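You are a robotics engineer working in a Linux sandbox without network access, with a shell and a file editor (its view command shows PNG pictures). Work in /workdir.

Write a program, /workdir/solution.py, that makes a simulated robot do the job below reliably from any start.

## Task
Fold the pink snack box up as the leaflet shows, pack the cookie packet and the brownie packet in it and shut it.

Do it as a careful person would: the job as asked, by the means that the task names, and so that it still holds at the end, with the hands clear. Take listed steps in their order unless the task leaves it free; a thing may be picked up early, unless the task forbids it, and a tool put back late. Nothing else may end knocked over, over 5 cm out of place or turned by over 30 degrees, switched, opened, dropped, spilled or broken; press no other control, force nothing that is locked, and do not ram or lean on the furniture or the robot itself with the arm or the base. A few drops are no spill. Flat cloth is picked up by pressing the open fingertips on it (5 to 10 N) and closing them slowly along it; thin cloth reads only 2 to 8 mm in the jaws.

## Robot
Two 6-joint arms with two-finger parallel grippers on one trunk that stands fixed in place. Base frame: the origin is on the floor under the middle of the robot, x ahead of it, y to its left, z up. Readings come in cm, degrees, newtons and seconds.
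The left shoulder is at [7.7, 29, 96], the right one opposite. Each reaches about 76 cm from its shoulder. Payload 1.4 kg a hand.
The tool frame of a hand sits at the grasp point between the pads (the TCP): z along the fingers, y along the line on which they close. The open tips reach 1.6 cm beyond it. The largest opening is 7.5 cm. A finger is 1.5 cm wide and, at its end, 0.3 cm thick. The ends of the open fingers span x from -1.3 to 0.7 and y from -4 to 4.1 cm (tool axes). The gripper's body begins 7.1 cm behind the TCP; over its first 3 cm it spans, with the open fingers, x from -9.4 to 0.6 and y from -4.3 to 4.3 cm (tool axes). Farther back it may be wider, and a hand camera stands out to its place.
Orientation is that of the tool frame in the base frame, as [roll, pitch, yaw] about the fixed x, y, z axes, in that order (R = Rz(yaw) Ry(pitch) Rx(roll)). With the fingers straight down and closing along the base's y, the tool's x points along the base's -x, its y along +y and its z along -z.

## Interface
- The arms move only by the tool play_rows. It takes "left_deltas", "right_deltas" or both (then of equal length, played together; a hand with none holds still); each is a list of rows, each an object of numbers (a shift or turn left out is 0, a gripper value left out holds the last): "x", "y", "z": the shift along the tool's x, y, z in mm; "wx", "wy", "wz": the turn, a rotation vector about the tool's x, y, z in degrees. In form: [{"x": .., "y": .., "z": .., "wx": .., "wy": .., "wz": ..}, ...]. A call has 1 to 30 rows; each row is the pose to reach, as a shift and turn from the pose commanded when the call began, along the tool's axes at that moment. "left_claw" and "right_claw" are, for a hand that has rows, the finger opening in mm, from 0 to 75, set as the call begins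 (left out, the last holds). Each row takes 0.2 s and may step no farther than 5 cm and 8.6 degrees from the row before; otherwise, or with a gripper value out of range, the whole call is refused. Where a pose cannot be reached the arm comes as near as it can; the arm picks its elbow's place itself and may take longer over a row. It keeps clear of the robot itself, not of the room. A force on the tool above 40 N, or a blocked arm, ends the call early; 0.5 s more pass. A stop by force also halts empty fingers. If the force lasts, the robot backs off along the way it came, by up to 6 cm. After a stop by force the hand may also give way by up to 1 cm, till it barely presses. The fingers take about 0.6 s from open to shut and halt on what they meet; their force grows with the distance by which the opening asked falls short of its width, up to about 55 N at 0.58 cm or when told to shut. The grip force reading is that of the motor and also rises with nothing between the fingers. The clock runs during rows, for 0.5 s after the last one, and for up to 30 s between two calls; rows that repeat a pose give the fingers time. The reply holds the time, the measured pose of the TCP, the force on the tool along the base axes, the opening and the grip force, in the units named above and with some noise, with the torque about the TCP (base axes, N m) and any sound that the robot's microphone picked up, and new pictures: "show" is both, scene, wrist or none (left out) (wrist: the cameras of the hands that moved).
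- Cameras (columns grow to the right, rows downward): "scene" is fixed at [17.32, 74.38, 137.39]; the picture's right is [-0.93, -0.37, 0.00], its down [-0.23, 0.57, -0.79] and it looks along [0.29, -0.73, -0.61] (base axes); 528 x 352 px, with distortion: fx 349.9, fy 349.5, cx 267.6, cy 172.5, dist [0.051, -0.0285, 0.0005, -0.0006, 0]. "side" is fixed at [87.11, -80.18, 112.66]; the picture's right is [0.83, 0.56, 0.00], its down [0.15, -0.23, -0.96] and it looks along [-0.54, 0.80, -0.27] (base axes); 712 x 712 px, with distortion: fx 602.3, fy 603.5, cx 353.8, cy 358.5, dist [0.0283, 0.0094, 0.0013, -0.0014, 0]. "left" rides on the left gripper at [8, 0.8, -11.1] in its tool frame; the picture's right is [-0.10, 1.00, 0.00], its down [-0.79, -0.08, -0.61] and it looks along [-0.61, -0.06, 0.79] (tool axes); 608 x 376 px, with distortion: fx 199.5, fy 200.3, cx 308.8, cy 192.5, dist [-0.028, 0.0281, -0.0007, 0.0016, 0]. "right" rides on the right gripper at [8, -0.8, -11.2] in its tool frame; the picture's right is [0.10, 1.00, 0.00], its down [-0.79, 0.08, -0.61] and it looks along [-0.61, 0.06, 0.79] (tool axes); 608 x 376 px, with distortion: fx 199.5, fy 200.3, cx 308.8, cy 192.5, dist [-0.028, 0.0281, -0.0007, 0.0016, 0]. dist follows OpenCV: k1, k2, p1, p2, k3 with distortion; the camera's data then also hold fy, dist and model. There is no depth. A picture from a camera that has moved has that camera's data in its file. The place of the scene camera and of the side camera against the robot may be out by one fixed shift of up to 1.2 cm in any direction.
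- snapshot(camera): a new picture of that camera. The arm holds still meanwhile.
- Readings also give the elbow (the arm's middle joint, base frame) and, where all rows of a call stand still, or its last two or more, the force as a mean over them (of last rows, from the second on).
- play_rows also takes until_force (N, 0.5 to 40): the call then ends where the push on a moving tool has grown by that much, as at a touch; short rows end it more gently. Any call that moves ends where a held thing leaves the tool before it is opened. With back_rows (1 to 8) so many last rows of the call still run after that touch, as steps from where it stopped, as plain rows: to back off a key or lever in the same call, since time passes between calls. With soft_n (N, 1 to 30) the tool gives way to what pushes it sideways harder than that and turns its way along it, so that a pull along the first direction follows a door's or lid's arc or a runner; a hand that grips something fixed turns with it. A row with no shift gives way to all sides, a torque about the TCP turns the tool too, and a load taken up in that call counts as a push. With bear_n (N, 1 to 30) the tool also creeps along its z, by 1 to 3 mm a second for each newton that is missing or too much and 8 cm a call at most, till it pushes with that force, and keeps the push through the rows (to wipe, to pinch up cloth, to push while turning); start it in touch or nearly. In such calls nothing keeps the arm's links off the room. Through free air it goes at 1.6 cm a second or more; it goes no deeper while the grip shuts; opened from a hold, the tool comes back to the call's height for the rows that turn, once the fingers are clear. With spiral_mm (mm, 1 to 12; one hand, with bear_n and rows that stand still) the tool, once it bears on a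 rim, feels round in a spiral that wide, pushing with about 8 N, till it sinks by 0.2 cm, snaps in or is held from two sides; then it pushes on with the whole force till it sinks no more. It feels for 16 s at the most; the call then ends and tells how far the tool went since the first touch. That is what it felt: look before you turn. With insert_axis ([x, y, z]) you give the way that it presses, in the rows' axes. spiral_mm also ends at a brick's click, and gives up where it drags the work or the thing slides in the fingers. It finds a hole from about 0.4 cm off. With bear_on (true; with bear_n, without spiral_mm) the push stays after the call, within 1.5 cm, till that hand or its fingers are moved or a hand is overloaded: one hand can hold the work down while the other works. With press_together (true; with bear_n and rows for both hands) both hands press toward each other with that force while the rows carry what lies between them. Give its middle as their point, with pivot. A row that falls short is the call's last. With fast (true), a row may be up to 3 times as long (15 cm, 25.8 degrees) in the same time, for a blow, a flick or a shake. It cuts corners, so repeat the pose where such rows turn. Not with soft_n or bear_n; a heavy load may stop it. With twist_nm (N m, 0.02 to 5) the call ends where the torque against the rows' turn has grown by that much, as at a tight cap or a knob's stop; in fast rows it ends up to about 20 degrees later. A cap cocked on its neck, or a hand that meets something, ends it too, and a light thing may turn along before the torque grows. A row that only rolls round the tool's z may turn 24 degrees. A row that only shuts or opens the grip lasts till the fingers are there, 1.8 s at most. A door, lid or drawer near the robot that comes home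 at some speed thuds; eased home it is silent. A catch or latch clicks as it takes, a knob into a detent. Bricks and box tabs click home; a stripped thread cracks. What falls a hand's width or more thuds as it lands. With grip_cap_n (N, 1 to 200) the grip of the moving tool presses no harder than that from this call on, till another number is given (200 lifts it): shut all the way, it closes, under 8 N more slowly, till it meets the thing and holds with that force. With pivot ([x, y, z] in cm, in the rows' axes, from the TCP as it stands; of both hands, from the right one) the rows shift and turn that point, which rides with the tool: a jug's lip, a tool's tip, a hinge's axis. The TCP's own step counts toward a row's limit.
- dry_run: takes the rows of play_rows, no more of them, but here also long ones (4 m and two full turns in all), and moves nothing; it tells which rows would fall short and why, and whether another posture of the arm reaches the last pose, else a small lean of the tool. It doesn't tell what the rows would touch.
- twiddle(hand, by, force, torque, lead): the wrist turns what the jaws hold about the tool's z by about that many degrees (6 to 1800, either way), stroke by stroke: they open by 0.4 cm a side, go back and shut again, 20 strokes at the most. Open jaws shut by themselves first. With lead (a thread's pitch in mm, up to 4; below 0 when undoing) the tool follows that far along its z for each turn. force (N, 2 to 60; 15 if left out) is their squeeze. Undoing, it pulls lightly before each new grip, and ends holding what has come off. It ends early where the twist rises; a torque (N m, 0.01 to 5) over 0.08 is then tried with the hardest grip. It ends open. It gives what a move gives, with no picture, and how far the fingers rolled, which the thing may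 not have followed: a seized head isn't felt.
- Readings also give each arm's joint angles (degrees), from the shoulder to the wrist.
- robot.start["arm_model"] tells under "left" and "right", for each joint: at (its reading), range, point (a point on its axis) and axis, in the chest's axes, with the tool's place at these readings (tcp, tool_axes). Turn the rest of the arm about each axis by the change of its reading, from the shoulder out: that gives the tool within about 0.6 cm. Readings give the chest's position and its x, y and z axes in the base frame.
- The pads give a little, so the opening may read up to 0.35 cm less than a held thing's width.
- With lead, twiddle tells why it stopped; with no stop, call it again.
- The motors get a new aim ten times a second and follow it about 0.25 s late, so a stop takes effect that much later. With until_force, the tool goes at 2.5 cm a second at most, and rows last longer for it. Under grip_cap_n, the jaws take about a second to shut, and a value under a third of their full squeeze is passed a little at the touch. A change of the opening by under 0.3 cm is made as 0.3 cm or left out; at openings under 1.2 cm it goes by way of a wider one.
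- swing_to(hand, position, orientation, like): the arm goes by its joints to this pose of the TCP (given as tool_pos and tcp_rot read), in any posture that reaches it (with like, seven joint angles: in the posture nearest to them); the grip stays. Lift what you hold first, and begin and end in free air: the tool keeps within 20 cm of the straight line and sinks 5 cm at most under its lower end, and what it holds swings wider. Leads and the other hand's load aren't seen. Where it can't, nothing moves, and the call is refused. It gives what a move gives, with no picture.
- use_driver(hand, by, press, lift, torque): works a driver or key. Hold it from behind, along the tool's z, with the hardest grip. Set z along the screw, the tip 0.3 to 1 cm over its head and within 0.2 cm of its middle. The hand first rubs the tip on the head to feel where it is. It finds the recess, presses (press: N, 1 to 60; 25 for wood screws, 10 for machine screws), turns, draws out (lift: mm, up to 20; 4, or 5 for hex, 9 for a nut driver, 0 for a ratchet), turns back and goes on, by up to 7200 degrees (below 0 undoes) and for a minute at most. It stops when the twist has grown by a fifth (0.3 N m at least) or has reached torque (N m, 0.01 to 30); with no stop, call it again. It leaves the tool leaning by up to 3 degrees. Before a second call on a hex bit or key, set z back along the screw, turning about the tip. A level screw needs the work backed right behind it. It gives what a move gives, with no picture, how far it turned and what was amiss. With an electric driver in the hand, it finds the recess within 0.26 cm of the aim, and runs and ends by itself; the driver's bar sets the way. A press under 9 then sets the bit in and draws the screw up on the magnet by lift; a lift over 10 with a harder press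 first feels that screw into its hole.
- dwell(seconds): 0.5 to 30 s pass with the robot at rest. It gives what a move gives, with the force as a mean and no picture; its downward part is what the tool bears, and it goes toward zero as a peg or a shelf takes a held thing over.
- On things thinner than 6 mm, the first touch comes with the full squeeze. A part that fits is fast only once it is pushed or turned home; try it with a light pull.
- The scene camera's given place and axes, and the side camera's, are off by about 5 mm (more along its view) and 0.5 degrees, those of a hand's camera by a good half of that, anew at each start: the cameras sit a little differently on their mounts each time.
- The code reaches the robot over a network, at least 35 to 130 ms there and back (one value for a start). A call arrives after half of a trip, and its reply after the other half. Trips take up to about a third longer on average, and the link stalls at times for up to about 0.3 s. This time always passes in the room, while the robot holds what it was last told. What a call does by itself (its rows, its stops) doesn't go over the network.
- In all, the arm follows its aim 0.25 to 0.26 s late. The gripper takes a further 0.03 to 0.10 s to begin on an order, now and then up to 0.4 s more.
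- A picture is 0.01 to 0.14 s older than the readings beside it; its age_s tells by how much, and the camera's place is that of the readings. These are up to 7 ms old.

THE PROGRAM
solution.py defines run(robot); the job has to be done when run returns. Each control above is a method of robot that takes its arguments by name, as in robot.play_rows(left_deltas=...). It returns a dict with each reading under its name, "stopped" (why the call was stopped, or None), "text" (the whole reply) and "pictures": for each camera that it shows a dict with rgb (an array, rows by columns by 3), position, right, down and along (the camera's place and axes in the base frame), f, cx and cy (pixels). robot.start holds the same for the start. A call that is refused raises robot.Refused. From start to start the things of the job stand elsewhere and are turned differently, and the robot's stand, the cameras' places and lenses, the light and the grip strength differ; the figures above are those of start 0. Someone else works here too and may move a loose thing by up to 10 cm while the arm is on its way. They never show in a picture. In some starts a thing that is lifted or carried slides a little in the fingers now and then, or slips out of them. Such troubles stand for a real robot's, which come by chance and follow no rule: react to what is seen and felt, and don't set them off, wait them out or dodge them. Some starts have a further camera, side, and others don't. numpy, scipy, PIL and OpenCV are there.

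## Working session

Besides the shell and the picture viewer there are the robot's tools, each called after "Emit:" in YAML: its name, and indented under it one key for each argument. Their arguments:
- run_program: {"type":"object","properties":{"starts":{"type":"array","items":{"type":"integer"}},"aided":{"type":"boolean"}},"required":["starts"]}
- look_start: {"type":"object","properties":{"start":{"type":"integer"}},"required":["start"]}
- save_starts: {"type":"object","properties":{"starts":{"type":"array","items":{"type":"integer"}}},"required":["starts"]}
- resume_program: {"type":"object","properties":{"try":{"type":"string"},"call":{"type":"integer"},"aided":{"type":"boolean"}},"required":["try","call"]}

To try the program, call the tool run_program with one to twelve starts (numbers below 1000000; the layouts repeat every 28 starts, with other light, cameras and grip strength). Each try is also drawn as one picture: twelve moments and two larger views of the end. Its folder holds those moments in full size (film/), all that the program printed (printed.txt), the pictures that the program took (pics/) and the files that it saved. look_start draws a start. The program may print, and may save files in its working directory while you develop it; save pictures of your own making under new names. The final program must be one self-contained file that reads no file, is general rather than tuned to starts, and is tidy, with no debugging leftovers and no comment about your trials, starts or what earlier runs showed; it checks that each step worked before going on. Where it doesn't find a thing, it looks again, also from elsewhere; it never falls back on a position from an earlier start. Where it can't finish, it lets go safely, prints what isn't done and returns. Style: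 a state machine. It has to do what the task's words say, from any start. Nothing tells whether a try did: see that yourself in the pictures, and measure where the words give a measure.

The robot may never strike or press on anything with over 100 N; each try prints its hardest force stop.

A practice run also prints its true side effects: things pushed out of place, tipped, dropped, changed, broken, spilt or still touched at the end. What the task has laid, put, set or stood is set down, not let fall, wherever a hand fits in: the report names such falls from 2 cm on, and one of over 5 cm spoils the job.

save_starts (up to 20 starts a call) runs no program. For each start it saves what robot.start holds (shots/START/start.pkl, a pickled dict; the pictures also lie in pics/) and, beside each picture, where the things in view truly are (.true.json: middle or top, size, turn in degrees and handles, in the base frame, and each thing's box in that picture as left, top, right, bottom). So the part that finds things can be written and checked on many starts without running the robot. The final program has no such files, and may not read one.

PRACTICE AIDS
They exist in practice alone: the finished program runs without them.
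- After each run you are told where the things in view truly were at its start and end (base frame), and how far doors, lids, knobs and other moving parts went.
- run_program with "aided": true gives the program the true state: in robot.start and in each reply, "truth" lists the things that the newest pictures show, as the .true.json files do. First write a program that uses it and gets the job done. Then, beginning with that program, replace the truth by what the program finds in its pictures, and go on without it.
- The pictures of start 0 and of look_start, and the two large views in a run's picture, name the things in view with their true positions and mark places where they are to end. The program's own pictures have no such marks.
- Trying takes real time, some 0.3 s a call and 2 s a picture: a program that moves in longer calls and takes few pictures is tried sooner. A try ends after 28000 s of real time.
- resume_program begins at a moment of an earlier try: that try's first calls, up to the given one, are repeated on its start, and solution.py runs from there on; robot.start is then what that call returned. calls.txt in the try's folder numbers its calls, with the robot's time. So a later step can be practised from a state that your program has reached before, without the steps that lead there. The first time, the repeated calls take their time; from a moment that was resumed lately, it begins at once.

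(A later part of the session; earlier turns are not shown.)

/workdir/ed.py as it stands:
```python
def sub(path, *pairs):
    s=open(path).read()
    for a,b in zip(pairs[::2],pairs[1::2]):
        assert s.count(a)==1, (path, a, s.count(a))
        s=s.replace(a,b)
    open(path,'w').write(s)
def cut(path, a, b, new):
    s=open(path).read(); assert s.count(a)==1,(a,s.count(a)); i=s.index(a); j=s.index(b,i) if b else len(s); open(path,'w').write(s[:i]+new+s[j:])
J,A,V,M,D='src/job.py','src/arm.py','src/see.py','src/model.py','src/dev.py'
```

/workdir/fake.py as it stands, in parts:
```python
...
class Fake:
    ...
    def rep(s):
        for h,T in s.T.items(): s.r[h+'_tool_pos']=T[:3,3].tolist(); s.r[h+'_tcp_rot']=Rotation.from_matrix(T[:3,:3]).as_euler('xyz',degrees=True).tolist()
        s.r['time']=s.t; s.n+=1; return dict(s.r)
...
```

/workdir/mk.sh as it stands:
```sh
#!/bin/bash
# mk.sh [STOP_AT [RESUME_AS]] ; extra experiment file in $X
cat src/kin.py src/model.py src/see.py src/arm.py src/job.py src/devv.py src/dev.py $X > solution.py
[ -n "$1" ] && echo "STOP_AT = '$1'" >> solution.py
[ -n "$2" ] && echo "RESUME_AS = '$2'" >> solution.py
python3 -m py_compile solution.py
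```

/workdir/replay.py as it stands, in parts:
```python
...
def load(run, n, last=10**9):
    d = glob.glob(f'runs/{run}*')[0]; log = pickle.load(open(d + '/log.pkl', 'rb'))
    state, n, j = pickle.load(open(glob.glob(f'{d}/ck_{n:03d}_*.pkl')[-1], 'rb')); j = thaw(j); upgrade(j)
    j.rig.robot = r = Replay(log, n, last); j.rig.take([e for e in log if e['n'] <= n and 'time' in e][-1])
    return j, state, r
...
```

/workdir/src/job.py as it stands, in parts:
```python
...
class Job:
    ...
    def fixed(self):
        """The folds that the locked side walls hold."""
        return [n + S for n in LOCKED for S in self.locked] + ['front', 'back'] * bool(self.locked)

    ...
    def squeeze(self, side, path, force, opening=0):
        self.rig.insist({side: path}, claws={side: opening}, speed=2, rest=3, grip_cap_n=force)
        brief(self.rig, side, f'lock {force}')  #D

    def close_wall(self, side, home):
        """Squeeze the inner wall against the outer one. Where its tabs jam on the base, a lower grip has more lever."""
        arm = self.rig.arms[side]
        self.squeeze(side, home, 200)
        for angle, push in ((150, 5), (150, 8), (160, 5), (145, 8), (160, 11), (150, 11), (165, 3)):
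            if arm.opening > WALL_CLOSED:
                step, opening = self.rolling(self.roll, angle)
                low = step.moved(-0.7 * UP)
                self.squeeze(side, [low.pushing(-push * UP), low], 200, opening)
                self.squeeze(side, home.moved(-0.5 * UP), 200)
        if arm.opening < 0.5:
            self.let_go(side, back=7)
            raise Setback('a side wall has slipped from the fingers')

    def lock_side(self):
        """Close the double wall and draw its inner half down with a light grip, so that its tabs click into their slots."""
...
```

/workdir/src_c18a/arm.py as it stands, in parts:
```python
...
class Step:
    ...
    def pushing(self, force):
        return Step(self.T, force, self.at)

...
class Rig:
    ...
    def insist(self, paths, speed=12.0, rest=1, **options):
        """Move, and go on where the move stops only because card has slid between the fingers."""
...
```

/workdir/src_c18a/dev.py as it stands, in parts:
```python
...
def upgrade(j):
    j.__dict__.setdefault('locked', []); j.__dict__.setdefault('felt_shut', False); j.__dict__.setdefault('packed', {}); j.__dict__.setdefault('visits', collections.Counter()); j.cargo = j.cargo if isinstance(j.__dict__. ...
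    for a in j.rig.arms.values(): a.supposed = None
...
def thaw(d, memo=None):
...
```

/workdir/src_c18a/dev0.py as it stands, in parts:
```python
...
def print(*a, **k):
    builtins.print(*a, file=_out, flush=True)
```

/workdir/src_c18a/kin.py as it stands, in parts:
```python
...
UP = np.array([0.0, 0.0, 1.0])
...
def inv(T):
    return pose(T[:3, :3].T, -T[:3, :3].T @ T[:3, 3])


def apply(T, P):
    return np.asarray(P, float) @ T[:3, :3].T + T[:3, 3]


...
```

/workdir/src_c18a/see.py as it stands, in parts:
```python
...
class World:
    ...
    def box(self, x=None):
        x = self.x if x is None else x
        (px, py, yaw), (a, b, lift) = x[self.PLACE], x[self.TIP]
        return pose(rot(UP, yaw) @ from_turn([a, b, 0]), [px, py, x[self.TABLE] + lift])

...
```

```bash
cd /workdir && cat > t57.py <<'E'
import sys; sys.argv=['x','23']
import fake, glob, pickle, numpy as np
S=fake.S
ck=glob.glob('runs/042_start163/ck_*lock_side.pkl')[0]
state,n,job=pickle.load(open(ck,'rb')); job=S.thaw(job); S.upgrade(job)
f=fake.Fake(23); job.rig.robot=f
for h,a in job.rig.arms.items(): f.T[h]=a.command.copy()
orig=f.play_rows; cnt=[0]
def pr(**k):
    orig(**k); cnt[0]+=1
    if k.get('right_claw')==0: f.r['right_gripper_width']=1.5 if cnt[0]<5 else 0.86
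    f.r['left_gripper_width']=0.24; f.r['right_grip_force']=38.0; f.r['text']=''
    B=S.inv(job.world.box()); a=job.rig.arms['right']
    if cnt[0]<16: print(cnt[0],{x:k[x] for x in k if 'deltas' not in x},len(k.get('right_deltas',[])),S.apply(B@a.goal.T,S.TIP).round(1),a.goal.force)
    return f.rep()
f.play_rows=pr
print(job.lock_side(),cnt)
E
python3 t57.py
```

```text
1 {'right_claw': 0.0, 'grip_cap_n': 200} 4 [ 8.6 -1.   2.6] [0. 0. 0.]
2 {'right_claw': 29.8730951980653, 'grip_cap_n': 200} 8 [ 7.7 -1.   1.8] [0. 0. 0.]
3 {'right_claw': 0.0, 'grip_cap_n': 200} 6 [ 8.6 -1.   2.1] [0. 0. 0.]
4 {'right_claw': 29.8730951980653, 'grip_cap_n': 200} 9 [ 7.7 -1.   1.8] [0. 0. 0.]
5 {'right_claw': 0.0, 'grip_cap_n': 200} 6 [ 8.6 -1.   2.1] [0. 0. 0.]
6 {'right_claw': 0.0, 'grip_cap_n': 6} 7 [ 8.6 -1.   1.9] [  0.   0. -11.]
7 {'right_claw': 0.0, 'grip_cap_n': 25} 7 [ 8.6 -1.   1.7] [0. 0. 0.]
8 {'right_claw': 13.0, 'grip_cap_n': 25} 6 [ 8.6 -1.   2.6] [0. 0. 0.]
9 {'right_claw': 0.0, 'grip_cap_n': 8} 4 [ 8.6 -1.   2.6] [0. 0. 0.]
10 {'right_claw': 0.0, 'grip_cap_n': 8} 7 [ 8.6 -1.   1.9] [  0.   0. -11.]
11 {'right_claw': 0.0, 'grip_cap_n': 25} 7 [ 8.6 -1.   1.7] [0. 0. 0.]
12 {'right_claw': 18.0, 'grip_cap_n': 25} 6 [ 8.6 -1.   2.6] [0. 0. 0.]
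13 {} 4 [ 8.6 -1.   2.6] [0. 0. 0.]
14 {} 0 [ 8.6 -1.   2.6] [0. 0. 0.]
15 {'right_claw': 0.0, 'grip_cap_n': 200} 4 [ 8.6 -1.   2.6] [0. 0. 0.]
The tabs of a side wall do not click home
give_up [67]
```

```bash
cd /workdir && python3 - <<'E'
from ed import *
sub(J,"                self.squeeze(side, [low.pushing(-push * UP), low], 200, opening)\n","                self.squeeze(side, low.pushing(-push * UP), 200, opening)\n                self.rig.insist({side: low})\n")
E
./mk.sh && python3 t57.py | sed -n '1,6p;$p'
```

```text
1 {'right_claw': 0.0, 'grip_cap_n': 200} 4 [ 8.6 -1.   2.6] [0. 0. 0.]
2 {'right_claw': 29.8730951980653, 'grip_cap_n': 200} 6 [ 7.7 -1.   1.8] [ 0.  0. -5.]
3 {} 3 [ 7.7 -1.   1.8] [0. 0. 0.]
4 {'right_claw': 0.0, 'grip_cap_n': 200} 6 [ 8.6 -1.   2.1] [0. 0. 0.]
5 {'right_claw': 29.8730951980653, 'grip_cap_n': 200} 6 [ 7.7 -1.   1.8] [ 0.  0. -8.]
6 {} 4 [ 7.7 -1.   1.8] [0. 0. 0.]
give_up [69]
```

Emit:
run_program:
  starts: [173,174,176,178,179,181,184,188,190,191,194,195]
  aided: true

```text
start 173: the program ran to its end; ended at 515 s after 195 calls; force stops 0; side effects: none; picture: runs/043_start173/film.png
truly, at the start (base frame, cm): pink snack box middle [54.2, 29.5, 76.1], turned 158.0 degrees; cookie packet middle [50.5, -5.0, 77.6], turned -96.0 degrees; pink snack box inside top [54.1, 29.1, 76.3], turned 158.0 degrees; brownie packet middle [49.5, -13.7, 77.6], turned -96.0 degrees; pink snack box right inner wall middle [38.1, 36.0, 76.1], turned to 0.0 degrees (shut 90.0, open 0.0); pink snack box right wall top middle [40.8, 34.9, 76.1], turned to 0.0 degrees (shut 90.0, open 0.0); pink snack box right front ear middle [47.1, 41.7, 76.1], turned to -0.0 degrees (shut 90.0, open 0.0); pink snack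 box right outer wall middle [43.6, 33.8, 76.1], turned to 0.0 degrees (shut 90.0, open 0.0); pink snack box right back ear middle [40.6, 25.6, 76.1], turned to 0.0 degrees (shut 90.0, open 0.0); snack board middle [50.0, -9.4, 76.3], turned -96.0 degrees; pink snack box right lid wing middle [38.7, 16.7, 76.1], turned to 0.0 degrees (shut 90.0, open 0.0); pink snack box front wall middle [57.5, 37.6, 76.1], turned to 0.0 degrees (shut 90.0, open 0.0)
truly, at the end (base frame, cm): pink snack box middle [61.0, 12.2, 76.1], turned -148.0 degrees; cookie packet middle [51.0, -7.4, 77.6], turned -96.0 degrees; pink snack box inside top [61.3, 11.8, 76.3], turned -148.0 degrees; brownie packet middle [50.0, -16.1, 77.6], turned -97.0 degrees; snack board middle [50.6, -12.0, 76.3], turned -96.0 degrees; pink snack box right front ear middle [47.0, 13.6, 76.2], turned to 0.1 degrees (shut 90.0, open 0.0); pink snack box front wall middle [56.4, 19.6, 76.2], turned to 0.0 degrees (shut 90.0, open 0.0); pink snack box right inner wall middle [46.2, 3.0, 76.2], turned to 0.0 degrees (shut 90.0, open 0.0); pink snack box right wall top middle [48.7, 4.5, 76.2], turned to -0.0 degrees (shut 90.0, open 0.0); pink snack box right back ear middle [56.1, -1.1, 76.2], turned to 0.2 degrees (shut 90.0, open 0.0); pink snack box left front ear middle [66.0, 25.4, 76.2], turned to -0.0 degrees (shut 90.0, open 0.0); pink snack box right lid wing middle [62.1, -7.9, 76.2], turned to -0.0 degrees (shut 90.0, open 0.0); pink snack box right outer wall middle [51.3, 6.1, 76.2], turned to 0.0 degrees (shut 90.0, open 0.0)
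truly, parts that move: pink snack box right inner wall turns from 90 (shut) to 0 (open) degrees: 0 at the start, 0 to 0.1 on the way, 0 at the end; pink snack box right wall top turns from 90 (shut) to 0 (open) degrees: 0 at the start, -0.1 to 0 on the way, -0 at the end; pink snack box right front ear turns from 90 (shut) to 0 (open) degrees: -0 at the start, -0 to 0.3 on the way, 0.1 at the end; pink snack box right outer wall turns from 90 (shut) to 0 (open) degrees: 0 at the start, 0 to 0.2 on the way, 0 at the end; pink snack box right back ear turns from 90 (shut) to 0 (open) degrees: 0 at the start, 0 to 0.2 on the way, 0.2 at the end; pink snack box right lid wing turns from 90 (shut) to 0 (open) degrees: 0 at the start, 0 to 0.1 on the way, -0 at the end; pink snack box front wall turns from 90 (shut) to 0 (open) degrees: 0 at the start, -0.2 to 0.1 on the way, 0 at the end; pink snack box back wall turns from 90 (shut) to 0 (open) degrees: -0 at the start, -0.1 to 0.1 on the way, 0 at the end

start 174: the program ran to its end; ended at 712 s after 312 calls; force stops 0; side effects: none; picture: runs/043_start174/film.png
truly, at the start (base frame, cm): pink snack box middle [39.7, 29.4, 76.1], turned -90.0 degrees; cookie packet middle [41.9, -5.6, 77.6], turned -39.0 degrees; pink snack box inside top [40.1, 29.4, 76.3], turned -90.0 degrees; brownie packet middle [48.7, -11.2, 77.6], turned -39.0 degrees; pink snack box front wall middle [30.9, 29.4, 76.1], turned to 0.0 degrees (shut 90.0, open 0.0); pink snack box right front ear middle [31.0, 18.2, 76.1], turned to -0.0 degrees (shut 90.0, open 0.0); pink snack box right outer wall middle [39.7, 17.9, 76.1], turned to 0.0 degrees (shut 90.0, open 0.0); pink snack box right wall top middle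 [39.7, 14.9, 76.1], turned to 0.0 degrees (shut 90.0, open 0.0); pink snack box left front ear middle [31.0, 40.6, 76.1], turned to -0.0 degrees (shut 90.0, open 0.0); pink snack box right inner wall middle [39.7, 12.0, 76.1], turned to 0.0 degrees (shut 90.0, open 0.0); pink snack box left outer wall middle [39.7, 40.9, 76.1], turned to 0.0 degrees (shut 90.0, open 0.0); pink snack box back wall middle [48.5, 29.4, 76.1], turned to -0.0 degrees (shut 90.0, open 0.0); pink snack box right back ear middle [48.3, 18.2, 76.1], turned to 0.0 degrees (shut 90.0, open 0.0); pink snack box left wall top middle [39.7, 43.9, 76.1], turned to 0.0 degrees (shut 90.0, open 0.0); pink snack box left inner wall middle [39.7, 46.8, 76.1], turned to 0.0 degrees (shut 90.0, open 0.0); pink snack box left back ear middle [48.3, 40.6, 76.1], turned to 0.0 degrees (shut 90.0, open 0.0)
truly, at the end (base frame, cm): pink snack box middle [37.4, 12.9, 76.1], turned -81.0 degrees; cookie packet middle [38.8, 9.7, 77.3], turned -83.0 degrees; pink snack box inside top [37.8, 12.9, 76.3], turned -81.0 degrees; brownie packet middle [48.7, -11.2, 77.6], turned -39.0 degrees; pink snack box left lid wing middle [42.2, 23.4, 87.6], turned to 0.0 degrees (shut 90.0, open 0.0); pink snack box left wall top middle [36.1, 21.3, 81.5], turned to 83.1 degrees (shut 90.0, open 0.0); pink snack box left outer wall middle [36.1, 21.6, 78.8], turned to 89.5 degrees (shut 90.0, open 0.0); pink snack box left front ear middle [32.7, 20.7, 78.7], turned to 89.5 degrees (shut 90.0, open 0.0); pink snack box left inner wall middle [36.2, 20.9, 78.9], turned to 96.1 degrees (shut 90.0, open 0.0); pink snack box left back ear middle [39.5, 21.8, 78.7], turned to 89.5 degrees (shut 90.0, open 0.0); pink snack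 box tuck flap middle [43.8, 13.9, 95.7], turned to -0.3 degrees (shut 90.0, open 0.0); snack board middle [45.3, -8.4, 76.3], turned -39.0 degrees; pink snack box lid middle [43.7, 13.8, 87.4], turned to -0.1 degrees (shut 90.0, open 0.0); pink snack box front wall middle [31.3, 11.9, 78.8], turned to 89.3 degrees (shut 90.0, open 0.0); pink snack box right lid wing middle [45.1, 4.3, 87.6], turned to 1.0 degrees (shut 90.0, open 0.0); pink snack box back wall middle [43.5, 13.8, 78.8], turned to 89.2 degrees (shut 90.0, open 0.0)
truly, parts that move: pink snack box front wall turns from 90 (shut) to 0 (open) degrees: 0 at the start, -3.4 to 90.2 on the way, 89.3 at the end; pink snack box right front ear turns from 90 (shut) to 0 (open) degrees: -0 at the start, -0 to 162.5 on the way, 89.5 at the end; pink snack box right outer wall turns from 90 (shut) to 0 (open) degrees: 0 at the start, 0 to 90.6 on the way, 89.5 at the end; pink snack box right wall top turns from 90 (shut) to 0 (open) degrees: 0 at the start, 0 to 97.9 on the way, 84.9 at the end; pink snack box left front ear turns from 90 (shut) to 0 (open) degrees: -0 at the start, -0 to 159.5 on the way, 89.5 at the end; pink snack box right inner wall turns from 90 (shut) to 0 (open) degrees: 0 at the start, 0 to 111 on the way, 94.3 at the end; pink snack box left outer wall turns from 90 (shut) to 0 (open) degrees: 0 at the start, -0.1 to 90.5 on the way, 89.5 at the end; pink snack box back wall turns from 90 (shut) to 0 (open) degrees: -0 at the start, -0.2 to 150.4 on the way, 89.2 at the end

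start 176: the program ran to its end; ended at 949 s after 206 calls; force stops 0; side effects: snack plate tipped; snack plate on the floor; snack cookies on the floor; snack brownie on the floor; snack plate was pushed out of place; picture: runs/043_start176/film.png
truly, at the start (base frame, cm): pink snack box middle [48.5, 16.5, 76.1], turned -88.0 degrees; cookie packet middle [46.7, -12.0, 77.6], turned -6.0 degrees; pink snack box inside top [48.9, 16.6, 76.3], turned -88.0 degrees; brownie packet middle [55.5, -13.0, 77.6], turned -6.0 degrees; pink snack box left front ear middle [39.4, 27.4, 76.1], turned to -0.0 degrees (shut 90.0, open 0.0); pink snack box front wall middle [39.7, 16.2, 76.1], turned to 0.0 degrees (shut 90.0, open 0.0); pink snack box left outer wall middle [48.1, 28.0, 76.1], turned to 0.0 degrees (shut 90.0, open 0.0); pink snack box left wall top middle [47.9, 31.0, 76.1], turned to 0.0 degrees (shut 90.0, open 0.0); pink snack box left inner wall middle [47.8, 34.0, 76.1], turned to 0.0 degrees (shut 90.0, open 0.0); pink snack box right front ear middle [40.2, 5.0, 76.1], turned to -0.0 degrees (shut 90.0, open 0.0); pink snack box right outer wall middle [48.9, 5.1, 76.1], turned to 0.0 degrees (shut 90.0, open 0.0); pink snack box left back ear middle [56.7, 28.1, 76.1], turned to 0.0 degrees (shut 90.0, open 0.0); pink snack box back wall middle [57.3, 16.9, 76.1], turned to -0.0 degrees (shut 90.0, open 0.0); pink snack box right wall top middle [49.0, 2.1, 76.1], turned to 0.0 degrees (shut 90.0, open 0.0); pink snack box right inner wall middle [49.1, -0.9, 76.1], turned to 0.0 degrees (shut 90.0, open 0.0); pink snack box right back ear middle [57.6, 5.7, 76.1], turned to 0.0 degrees (shut 90.0, open 0.0)
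truly, at the end (base frame, cm): pink snack box middle [45.2, 19.7, 79.1], turned -141.0 degrees; cookie packet middle [43.9, -28.7, 1.0], turned 24.0 degrees; pink snack box inside top [45.4, 19.4, 79.1], turned -141.0 degrees; brownie packet middle [64.1, -35.6, 1.0], turned -47.0 degrees; pink snack box front wall middle [41.0, 24.9, 84.3], turned to 33.3 degrees (shut 90.0, open 0.0); pink snack box left front ear middle [50.1, 29.5, 85.3], turned to 57.6 degrees (shut 90.0, open 0.0); pink snack box right front ear middle [34.2, 17.1, 85.2], turned to 50.2 degrees (shut 90.0, open 0.0); pink snack box left outer wall middle [54.2, 26.9, 79.1], turned to 0.5 degrees (shut 90.0, open 0.0); pink snack box left wall top middle [56.5, 28.7, 79.1], turned to 0.7 degrees (shut 90.0, open 0.0); pink snack box left inner wall middle [58.8, 30.5, 79.2], turned to 0.5 degrees (shut 90.0, open 0.0); pink snack box right outer wall middle [36.2, 12.5, 79.1], turned to -0.2 degrees (shut 90.0, open 0.0); pink snack box right wall top middle [33.8, 10.7, 79.1], turned to -0.1 degrees (shut 90.0, open 0.0); pink snack box right inner wall middle [31.5, 8.9, 79.1], turned to -0.2 degrees (shut 90.0, open 0.0); pink snack box right lid wing middle [48.2, 0.5, 76.3], turned to 3.8 degrees (shut 90.0, open 0.0); pink snack box back wall middle [50.2, 13.4, 76.2], turned to 28.2 degrees (shut 90.0, open 0.0); pink snack box left back ear middle [58.9, 20.5, 76.2], turned to 0.9 degrees (shut 90.0, open 0.0)
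truly, parts that move: pink snack box left front ear turns from 90 (shut) to 0 (open) degrees: -0 at the start, -0 to 108.1 on the way, 57.6 at the end; pink snack box front wall turns from 90 (shut) to 0 (open) degrees: 0 at the start, -3.1 to 86.6 on the way, 33.3 at the end; pink snack box left outer wall turns from 90 (shut) to 0 (open) degrees: 0 at the start, 0 to 2.8 on the way, 0.5 at the end; pink snack box left wall top turns from 90 (shut) to 0 (open) degrees: 0 at the start, 0 to 0.7 on the way, 0.7 at the end; pink snack box left inner wall turns from 90 (shut) to 0 (open) degrees: 0 at the start, 0 to 0.5 on the way, 0.5 at the end; pink snack box right front ear turns from 90 (shut) to 0 (open) degrees: -0 at the start, -0.1 to 103.2 on the way, 50.2 at the end; pink snack box right outer wall turns from 90 (shut) to 0 (open) degrees: 0 at the start, -1 to 0.8 on the way, -0.2 at the end; pink snack box left back ear turns from 90 (shut) to 0 (open) degrees: 0 at the start, 0 to 1.4 on the way, 0.9 at the end

start 178: the program ran to its end; ended at 1110 s after 392 calls; force stops 0; side effects: none; picture: runs/043_start178/film.png
truly, at the start (base frame, cm): pink snack box middle [42.9, 21.1, 76.1], turned -13.0 degrees; cookie packet middle [33.3, -7.1, 77.6], turned 27.0 degrees; pink snack box inside top [43.0, 21.5, 76.3], turned -13.0 degrees; brownie packet middle [41.2, -3.0, 77.6], turned 27.0 degrees; pink snack box left outer wall middle [31.7, 23.7, 76.1], turned to 0.0 degrees (shut 90.0, open 0.0); pink snack box left wall top middle [28.8, 24.4, 76.1], turned to 0.0 degrees (shut 90.0, open 0.0); pink snack box left back ear middle [33.9, 32.1, 76.1], turned to 0.0 degrees (shut 90.0, open 0.0); pink snack box left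 inner wall middle [25.9, 25.0, 76.1], turned to 0.0 degrees (shut 90.0, open 0.0); pink snack box back wall middle [44.9, 29.7, 76.1], turned to -0.0 degrees (shut 90.0, open 0.0); pink snack box left front ear middle [30.0, 15.2, 76.1], turned to -0.0 degrees (shut 90.0, open 0.0); pink snack box front wall middle [40.9, 12.6, 76.1], turned to 0.0 degrees (shut 90.0, open 0.0); pink snack box left lid wing middle [37.5, 40.5, 76.1], turned to 0.0 degrees (shut 90.0, open 0.0); pink snack box lid middle [46.8, 38.1, 76.1], turned to 0.0 degrees (shut 90.0, open 0.0); pink snack box right outer wall middle [54.1, 18.5, 76.1], turned to 0.0 degrees (shut 90.0, open 0.0); pink snack box right back ear middle [55.8, 27.0, 76.1], turned to 0.0 degrees (shut 90.0, open 0.0); pink snack box right front ear middle [51.9, 10.1, 76.1], turned to -0.0 degrees (shut 90.0, open 0.0)
truly, at the end (base frame, cm): pink snack box middle [39.7, 15.7, 76.1], turned -80.0 degrees; cookie packet middle [39.8, 19.0, 77.3], turned -79.0 degrees; pink snack box inside top [40.1, 15.8, 76.3], turned -80.0 degrees; brownie packet middle [41.0, 12.7, 77.3], turned -78.0 degrees; pink snack box left wall top middle [38.2, 24.1, 81.5], turned to 82.8 degrees (shut 90.0, open 0.0); pink snack box left outer wall middle [38.1, 24.4, 78.8], turned to 89.5 degrees (shut 90.0, open 0.0); pink snack box left front ear middle [34.8, 23.5, 78.7], turned to 89.6 degrees (shut 90.0, open 0.0); pink snack box left inner wall middle [38.3, 23.7, 78.9], turned to 96.3 degrees (shut 90.0, open 0.0); pink snack box left lid wing middle [38.4, 22.9, 79.3], turned to 103.3 degrees (shut 90.0, open 0.0); pink snack box left back ear middle [41.5, 24.7, 78.6], turned to 89.5 degrees (shut 90.0, open 0.0); snack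 board middle [37.3, -5.0, 76.3], turned 27.0 degrees; pink snack box lid middle [39.8, 15.7, 81.2], turned to 91.5 degrees (shut 90.0, open 0.0); pink snack box front wall middle [33.6, 14.6, 78.8], turned to 89.7 degrees (shut 90.0, open 0.0); pink snack box tuck flap middle [33.9, 14.7, 78.7], turned to 88.0 degrees (shut 90.0, open 0.0); pink snack box back wall middle [45.7, 16.8, 78.8], turned to 90.7 degrees (shut 90.0, open 0.0); gift with a red bow middle [66.3, 50.8, 85.9], turned -88.0 degrees
truly, parts that move: pink snack box left outer wall turns from 90 (shut) to 0 (open) degrees: 0 at the start, -0.1 to 90.6 on the way, 89.5 at the end; pink snack box left wall top turns from 90 (shut) to 0 (open) degrees: 0 at the start, -0.6 to 98.4 on the way, 82.8 at the end; pink snack box left back ear turns from 90 (shut) to 0 (open) degrees: 0 at the start, -37.3 to 157.4 on the way, 89.5 at the end; pink snack box left inner wall turns from 90 (shut) to 0 (open) degrees: 0 at the start, 0 to 109.2 on the way, 96.3 at the end; pink snack box back wall turns from 90 (shut) to 0 (open) degrees: -0 at the start, -0.2 to 150.6 on the way, 90.7 at the end; pink snack box left front ear turns from 90 (shut) to 0 (open) degrees: -0 at the start, -0 to 165.7 on the way, 89.6 at the end; pink snack box front wall turns from 90 (shut) to 0 (open) degrees: 0 at the start, -3.4 to 90.5 on the way, 89.7 at the end; pink snack box left lid wing turns from 90 (shut) to 0 (open) degrees: 0 at the start, -0.3 to 172 on the way, 103.3 at the end

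start 179: the program ran to its end; ended at 1123 s after 393 calls; force stops 0; side effects: none; picture: runs/043_start179/film.png
truly, at the start (base frame, cm): pink snack box middle [35.8, 27.4, 76.1], turned -76.0 degrees; cookie packet middle [32.6, -7.6, 77.6], turned -19.0 degrees; pink snack box inside top [36.2, 27.5, 76.3], turned -76.0 degrees; brownie packet middle [40.9, -10.4, 77.6], turned -19.0 degrees; pink snack box front wall middle [27.3, 25.3, 76.1], turned to 0.0 degrees (shut 90.0, open 0.0); pink snack box left front ear middle [24.7, 36.2, 76.1], turned to -0.0 degrees (shut 90.0, open 0.0); pink snack box left outer wall middle [33.0, 38.6, 76.1], turned to 0.0 degrees (shut 90.0, open 0.0); pink snack box left wall top middle [32.3, 41.4, 76.1], turned to 0.0 degrees (shut 90.0, open 0.0); pink snack box back wall middle [44.4, 29.5, 76.1], turned to -0.0 degrees (shut 90.0, open 0.0); pink snack box right front ear middle [30.1, 14.4, 76.1], turned to -0.0 degrees (shut 90.0, open 0.0); pink snack box left inner wall middle [31.6, 44.3, 76.1], turned to 0.0 degrees (shut 90.0, open 0.0); pink snack box right outer wall middle [38.6, 16.2, 76.1], turned to 0.0 degrees (shut 90.0, open 0.0); pink snack box left back ear middle [41.5, 40.4, 76.1], turned to 0.0 degrees (shut 90.0, open 0.0); pink snack box right wall top middle [39.3, 13.3, 76.1], turned to 0.0 degrees (shut 90.0, open 0.0); pink snack box right back ear middle [46.9, 18.6, 76.1], turned to 0.0 degrees (shut 90.0, open 0.0); pink snack box right inner wall middle [40.0, 10.5, 76.1], turned to 0.0 degrees (shut 90.0, open 0.0)
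truly, at the end (base frame, cm): pink snack box middle [39.7, 10.8, 76.1], turned -80.0 degrees; cookie packet middle [40.3, 7.5, 77.3], turned -81.0 degrees; pink snack box inside top [40.1, 10.9, 76.3], turned -80.0 degrees; brownie packet middle [39.5, 13.8, 77.3], turned -80.0 degrees; snack board middle [36.8, -9.0, 76.3], turned -19.0 degrees; pink snack box left wall top middle [38.2, 19.2, 81.5], turned to 84.3 degrees (shut 90.0, open 0.0); pink snack box left outer wall middle [38.2, 19.5, 78.8], turned to 89.5 degrees (shut 90.0, open 0.0); pink snack box left front ear middle [34.8, 18.6, 78.7], turned to 89.5 degrees (shut 90.0, open 0.0); pink snack box left inner wall middle [38.3, 18.8, 78.9], turned to 94.9 degrees (shut 90.0, open 0.0); pink snack box left back ear middle [41.6, 19.8, 78.6], turned to 89.5 degrees (shut 90.0, open 0.0); pink snack box left lid wing middle [38.4, 18.0, 79.3], turned to 103.2 degrees (shut 90.0, open 0.0); pink snack box right wall top middle [41.2, 2.4, 81.5], turned to 81.2 degrees (shut 90.0, open 0.0); pink snack box right front ear middle [37.8, 1.8, 78.7], turned to 89.5 degrees (shut 90.0, open 0.0); pink snack box right outer wall middle [41.2, 2.1, 78.8], turned to 89.5 degrees (shut 90.0, open 0.0); pink snack box right inner wall middle [41.1, 2.8, 78.9], turned to 98.0 degrees (shut 90.0, open 0.0); pink snack box lid middle [39.8, 10.8, 81.2], turned to 91.5 degrees (shut 90.0, open 0.0)
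truly, parts that move: pink snack box front wall turns from 90 (shut) to 0 (open) degrees: 0 at the start, -3.4 to 89.8 on the way, 89.8 at the end; pink snack box left front ear turns from 90 (shut) to 0 (open) degrees: -0 at the start, -0 to 161.6 on the way, 89.5 at the end; pink snack box left outer wall turns from 90 (shut) to 0 (open) degrees: 0 at the start, -0.1 to 90.6 on the way, 89.5 at the end; pink snack box left wall top turns from 90 (shut) to 0 (open) degrees: 0 at the start, -0.6 to 98.4 on the way, 84.3 at the end; pink snack box back wall turns from 90 (shut) to 0 (open) degrees: -0 at the start, -0.2 to 151.2 on the way, 90.7 at the end; pink snack box right front ear turns from 90 (shut) to 0 (open) degrees: -0 at the start, -0 to 163.7 on the way, 89.5 at the end; pink snack box left inner wall turns from 90 (shut) to 0 (open) degrees: 0 at the start, 0 to 109.5 on the way, 94.9 at the end; pink snack box right outer wall turns from 90 (shut) to 0 (open) degrees: 0 at the start, -0.7 to 90.5 on the way, 89.5 at the end

start 181: the program ran to its end; ended at 1177 s after 402 calls; force stops 0; side effects: none; picture: runs/043_start181/film.png
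truly, at the start (base frame, cm): pink snack box middle [48.6, 23.2, 76.1], turned -91.0 degrees; cookie packet middle [44.6, -12.4, 77.6], turned 10.0 degrees; pink snack box inside top [49.0, 23.2, 76.3], turned -91.0 degrees; brownie packet middle [53.2, -10.9, 77.6], turned 10.0 degrees; pink snack box left front ear middle [40.0, 34.5, 76.1], turned to -0.0 degrees (shut 90.0, open 0.0); pink snack box left inner wall middle [48.8, 40.6, 76.1], turned to 0.0 degrees (shut 90.0, open 0.0); pink snack box left wall top middle [48.8, 37.7, 76.1], turned to 0.0 degrees (shut 90.0, open 0.0); pink snack box left outer wall middle [48.7, 34.7, 76.1], turned to 0.0 degrees (shut 90.0, open 0.0); pink snack box front wall middle [39.8, 23.3, 76.1], turned to 0.0 degrees (shut 90.0, open 0.0); snack board middle [48.9, -11.6, 76.3], turned 10.0 degrees; pink snack box left back ear middle [57.4, 34.3, 76.1], turned to 0.0 degrees (shut 90.0, open 0.0)
truly, at the end (base frame, cm): pink snack box middle [44.2, 7.8, 76.1], turned -91.0 degrees; cookie packet middle [43.8, 4.2, 77.3], turned -94.0 degrees; pink snack box inside top [44.6, 7.8, 76.3], turned -91.0 degrees; brownie packet middle [44.9, 10.7, 77.3], turned -92.0 degrees; snack board middle [48.9, -11.6, 76.3], turned 10.0 degrees; pink snack box left wall top middle [44.3, 16.4, 81.5], turned to 80.5 degrees (shut 90.0, open 0.0); pink snack box right wall top middle [44.1, -0.7, 81.5], turned to 84.7 degrees (shut 90.0, open 0.0); pink snack box left front ear middle [40.8, 16.4, 78.7], turned to 89.5 degrees (shut 90.0, open 0.0); pink snack box right front ear middle [40.6, -0.6, 78.7], turned to 89.5 degrees (shut 90.0, open 0.0); pink snack box left outer wall middle [44.3, 16.7, 78.8], turned to 89.5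 degrees (shut 90.0, open 0.0); pink snack box right outer wall middle [44.1, -1.0, 78.8], turned to 89.5 degrees (shut 90.0, open 0.0); pink snack box left inner wall middle [44.3, 16.0, 79.0], turned to 98.6 degrees (shut 90.0, open 0.0); pink snack box right inner wall middle [44.1, -0.3, 78.9], turned to 94.4 degrees (shut 90.0, open 0.0); pink snack box left lid wing middle [44.2, 15.1, 79.3], turned to 103.3 degrees (shut 90.0, open 0.0); pink snack box right lid wing middle [44.1, 0.4, 79.3], turned to 98.6 degrees (shut 90.0, open 0.0); pink snack box left back ear middle [47.7, 16.3, 78.6], turned to 89.5 degrees (shut 90.0, open 0.0)
truly, parts that move: pink snack box left front ear turns from 90 (shut) to 0 (open) degrees: -0 at the start, -0 to 157 on the way, 89.5 at the end; pink snack box left inner wall turns from 90 (shut) to 0 (open) degrees: 0 at the start, 0 to 105 on the way, 98.6 at the end; pink snack box left wall top turns from 90 (shut) to 0 (open) degrees: 0 at the start, -0.4 to 98.6 on the way, 80.5 at the end; pink snack box left outer wall turns from 90 (shut) to 0 (open) degrees: 0 at the start, 0 to 90.6 on the way, 89.5 at the end; pink snack box front wall turns from 90 (shut) to 0 (open) degrees: 0 at the start, -3.3 to 89.7 on the way, 89.6 at the end; pink snack box left back ear turns from 90 (shut) to 0 (open) degrees: 0 at the start, -51.2 to 163.7 on the way, 89.5 at the end; pink snack box right front ear turns from 90 (shut) to 0 (open) degrees: -0 at the start, -0 to 166.3 on the way, 89.5 at the end; pink snack box back wall turns from 90 (shut) to 0 (open) degrees: -0 at the start, -0.2 to 154.7 on the way, 90.8 at the end

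start 184: the program ran to its end; ended at 1060 s after 405 calls; force stops 0; side effects: none; picture: runs/043_start184/film.png
truly, at the start (base frame, cm): pink snack box middle [41.1, 29.8, 76.1], turned -121.0 degrees; cookie packet middle [48.7, -6.4, 77.6], turned 80.0 degrees; pink snack box inside top [41.5, 29.6, 76.3], turned -121.0 degrees; brownie packet middle [50.1, 2.3, 77.6], turned 80.0 degrees; pink snack box front wall middle [33.6, 34.3, 76.1], turned to 0.0 degrees (shut 90.0, open 0.0); pink snack box right front ear middle [28.0, 24.6, 76.1], turned to -0.0 degrees (shut 90.0, open 0.0); pink snack box left front ear middle [39.4, 43.9, 76.1], turned to -0.0 degrees (shut 90.0, open 0.0); pink snack box right outer wall middle [35.3, 20.0, 76.1], turned to 0.0 degrees (shut 90.0, open 0.0); pink snack box right wall top middle [33.7, 17.4, 76.1], turned to 0.0 degrees (shut 90.0, open 0.0); pink snack box left outer wall middle [47.0, 39.7, 76.1], turned to 0.0 degrees (shut 90.0, open 0.0); pink snack box right inner wall middle [32.2, 14.9, 76.1], turned to 0.0 degrees (shut 90.0, open 0.0); pink snack box left wall top middle [48.5, 42.3, 76.1], turned to 0.0 degrees (shut 90.0, open 0.0); pink snack box back wall middle [48.7, 25.3, 76.1], turned to -0.0 degrees (shut 90.0, open 0.0); pink snack box right back ear middle [42.9, 15.8, 76.1], turned to 0.0 degrees (shut 90.0, open 0.0); pink snack box left inner wall middle [50.0, 44.8, 76.1], turned to 0.0 degrees (shut 90.0, open 0.0); pink snack box left back ear middle [54.3, 35.0, 76.1], turned to 0.0 degrees (shut 90.0, open 0.0)
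truly, at the end (base frame, cm): pink snack box middle [39.4, 21.5, 76.1], turned -81.0 degrees; cookie packet middle [39.9, 18.2, 77.3], turned 99.0 degrees; pink snack box inside top [39.8, 21.5, 76.3], turned -81.0 degrees; brownie packet middle [39.2, 24.3, 77.3], turned 98.0 degrees; pink snack box left wall top middle [38.1, 29.9, 81.5], turned to 83.5 degrees (shut 90.0, open 0.0); pink snack box left front ear middle [34.7, 29.3, 78.7], turned to 89.5 degrees (shut 90.0, open 0.0); pink snack box left outer wall middle [38.1, 30.2, 78.8], turned to 89.5 degrees (shut 90.0, open 0.0); pink snack box left inner wall middle [38.2, 29.5, 78.9], turned to 95.6 degrees (shut 90.0, open 0.0); pink snack box left lid wing middle [38.3, 28.6, 79.3], turned to 103.3 degrees (shut 90.0, open 0.0); pink snack box left back ear middle [41.5, 30.4, 78.6], turned to 89.5 degrees (shut 90.0, open 0.0); pink snack box lid middle [39.5, 21.5, 81.2], turned to 91.5 degrees (shut 90.0, open 0.0); pink snack box front wall middle [33.3, 20.5, 78.8], turned to 89.4 degrees (shut 90.0, open 0.0); pink snack box tuck flap middle [33.7, 20.6, 78.7], turned to 88.0 degrees (shut 90.0, open 0.0); pink snack box back wall middle [45.5, 22.4, 78.8], turned to 90.7 degrees (shut 90.0, open 0.0); pink snack box right wall top middle [40.8, 13.1, 81.5], turned to 85.5 degrees (shut 90.0, open 0.0); pink snack box right lid wing middle [40.6, 14.1, 79.3], turned to 98.0 degrees (shut 90.0, open 0.0)
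truly, parts that move: pink snack box front wall turns from 90 (shut) to 0 (open) degrees: 0 at the start, -3.4 to 89.7 on the way, 89.4 at the end; pink snack box right front ear turns from 90 (shut) to 0 (open) degrees: -0 at the start, -0 to 163.7 on the way, 89.5 at the end; pink snack box left front ear turns from 90 (shut) to 0 (open) degrees: -0 at the start, -0 to 160.3 on the way, 89.5 at the end; pink snack box right outer wall turns from 90 (shut) to 0 (open) degrees: 0 at the start, 0 to 90.6 on the way, 89.5 at the end; pink snack box right wall top turns from 90 (shut) to 0 (open) degrees: 0 at the start, 0 to 98.7 on the way, 85.5 at the end; pink snack box left outer wall turns from 90 (shut) to 0 (open) degrees: 0 at the start, -0.1 to 90.6 on the way, 89.5 at the end; pink snack box right inner wall turns from 90 (shut) to 0 (open) degrees: 0 at the start, 0 to 111 on the way, 93.7 at the end; pink snack box left wall top turns from 90 (shut) to 0 (open) degrees: 0 at the start, -0.7 to 98.4 on the way, 83.5 at the end

start 188: the program ran to its end; ended at 1080 s after 392 calls; force stops 0; side effects: snack plate was pushed out of place; picture: runs/043_start188/film.png
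truly, at the start (base frame, cm): pink snack box middle [41.9, 23.5, 76.1], turned -87.0 degrees; cookie packet middle [41.1, -12.8, 77.6], turned 103.0 degrees; pink snack box inside top [42.3, 23.5, 76.3], turned -87.0 degrees; brownie packet middle [39.1, -4.2, 77.6], turned 103.0 degrees; pink snack box front wall middle [33.1, 23.0, 76.1], turned to 0.0 degrees (shut 90.0, open 0.0); pink snack box left front ear middle [32.6, 34.2, 76.1], turned to -0.0 degrees (shut 90.0, open 0.0); pink snack box right front ear middle [33.8, 11.8, 76.1], turned to -0.0 degrees (shut 90.0, open 0.0); pink snack box left outer wall middle [41.2, 35.0, 76.1], turned to 0.0 degrees (shut 90.0, open 0.0); pink snack box right outer wall middle [42.5, 12.0, 76.1], turned to 0.0 degrees (shut 90.0, open 0.0); pink snack box left wall top middle [41.0, 38.0, 76.1], turned to 0.0 degrees (shut 90.0, open 0.0); pink snack box right wall top middle [42.7, 9.1, 76.1], turned to 0.0 degrees (shut 90.0, open 0.0); pink snack box back wall middle [50.7, 24.0, 76.1], turned to -0.0 degrees (shut 90.0, open 0.0); pink snack box left inner wall middle [40.9, 40.9, 76.1], turned to 0.0 degrees (shut 90.0, open 0.0); pink snack box right inner wall middle [42.9, 6.1, 76.1], turned to 0.0 degrees (shut 90.0, open 0.0); pink snack box left back ear middle [49.9, 35.2, 76.1], turned to 0.0 degrees (shut 90.0, open 0.0); pink snack box right back ear middle [51.2, 12.8, 76.1], turned to 0.0 degrees (shut 90.0, open 0.0)
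truly, at the end (base frame, cm): pink snack box middle [38.7, 11.6, 76.1], turned -80.0 degrees; cookie packet middle [39.0, 8.0, 77.3], turned 99.0 degrees; pink snack box inside top [39.1, 11.6, 76.3], turned -80.0 degrees; brownie packet middle [38.8, 14.4, 77.3], turned 97.0 degrees; snack board middle [40.3, -15.8, 76.3], turned 71.0 degrees; pink snack box left wall top middle [37.2, 20.0, 81.5], turned to 82.0 degrees (shut 90.0, open 0.0); pink snack box left outer wall middle [37.2, 20.3, 78.8], turned to 89.5 degrees (shut 90.0, open 0.0); pink snack box left front ear middle [33.8, 19.4, 78.7], turned to 89.5 degrees (shut 90.0, open 0.0); pink snack box left inner wall middle [37.3, 19.6, 78.9], turned to 97.2 degrees (shut 90.0, open 0.0); pink snack box left lid wing middle [37.4, 18.7, 79.3], turned to 103.1 degrees (shut 90.0, open 0.0); pink snack box left back ear middle [40.6, 20.5, 78.6], turned to 89.5 degrees (shut 90.0, open 0.0); pink snack box lid middle [38.8, 11.6, 81.2], turned to 91.5 degrees (shut 90.0, open 0.0); pink snack box right wall top middle [40.1, 3.2, 81.5], turned to 84.6 degrees (shut 90.0, open 0.0); pink snack box right front ear middle [36.7, 2.6, 78.7], turned to 89.5 degrees (shut 90.0, open 0.0); pink snack box front wall middle [32.6, 10.5, 78.8], turned to 89.8 degrees (shut 90.0, open 0.0); pink snack box tuck flap middle [32.9, 10.6, 78.7], turned to 88.0 degrees (shut 90.0, open 0.0)
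truly, parts that move: pink snack box front wall turns from 90 (shut) to 0 (open) degrees: 0 at the start, -3.5 to 89.8 on the way, 89.8 at the end; pink snack box left front ear turns from 90 (shut) to 0 (open) degrees: -0 at the start, -0 to 162.7 on the way, 89.5 at the end; pink snack box right front ear turns from 90 (shut) to 0 (open) degrees: -0 at the start, -0 to 162.6 on the way, 89.5 at the end; pink snack box left outer wall turns from 90 (shut) to 0 (open) degrees: 0 at the start, -0.1 to 90.6 on the way, 89.5 at the end; pink snack box right outer wall turns from 90 (shut) to 0 (open) degrees: 0 at the start, -0.1 to 90.5 on the way, 89.5 at the end; pink snack box left wall top turns from 90 (shut) to 0 (open) degrees: 0 at the start, -0.6 to 98.6 on the way, 82 at the end; pink snack box right wall top turns from 90 (shut) to 0 (open) degrees: 0 at the start, -0.2 to 98.3 on the way, 84.6 at the end; pink snack box back wall turns from 90 (shut) to 0 (open) degrees: -0 at the start, -0.3 to 152.8 on the way, 90.7 at the end

start 190: the program ran to its end; ended at 614 s after 188 calls; force stops 0; side effects: none; picture: runs/043_start190/film.png
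truly, at the start (base frame, cm): pink snack box middle [32.9, 28.9, 76.1], turned -86.0 degrees; cookie packet middle [38.5, -7.6, 77.6], turned -38.0 degrees; pink snack box inside top [33.3, 28.9, 76.3], turned -86.0 degrees; brownie packet middle [45.4, -13.0, 77.6], turned -38.0 degrees; pink snack box right outer wall middle [33.7, 17.4, 76.1], turned to 0.0 degrees (shut 90.0, open 0.0); pink snack box front wall middle [24.1, 28.3, 76.1], turned to 0.0 degrees (shut 90.0, open 0.0); pink snack box right front ear middle [25.0, 17.1, 76.1], turned to -0.0 degrees (shut 90.0, open 0.0); pink snack box right wall top middle [33.9, 14.4, 76.1], turned to 0.0 degrees (shut 90.0, open 0.0); pink snack box back wall middle [41.7, 29.5, 76.1], turned to -0.0 degrees (shut 90.0, open 0.0); pink snack box right back ear middle [42.3, 18.3, 76.1], turned to 0.0 degrees (shut 90.0, open 0.0); pink snack box right inner wall middle [34.1, 11.5, 76.1], turned to 0.0 degrees (shut 90.0, open 0.0); pink snack box left outer wall middle [32.1, 40.4, 76.1], turned to 0.0 degrees (shut 90.0, open 0.0); pink snack box left front ear middle [23.5, 39.5, 76.1], turned to -0.0 degrees (shut 90.0, open 0.0); pink snack box left wall top middle [31.9, 43.3, 76.1], turned to 0.0 degrees (shut 90.0, open 0.0); pink snack box left back ear middle [40.8, 40.7, 76.1], turned to 0.0 degrees (shut 90.0, open 0.0); pink snack box lid middle [50.3, 30.1, 76.1], turned to 0.0 degrees (shut 90.0, open 0.0)
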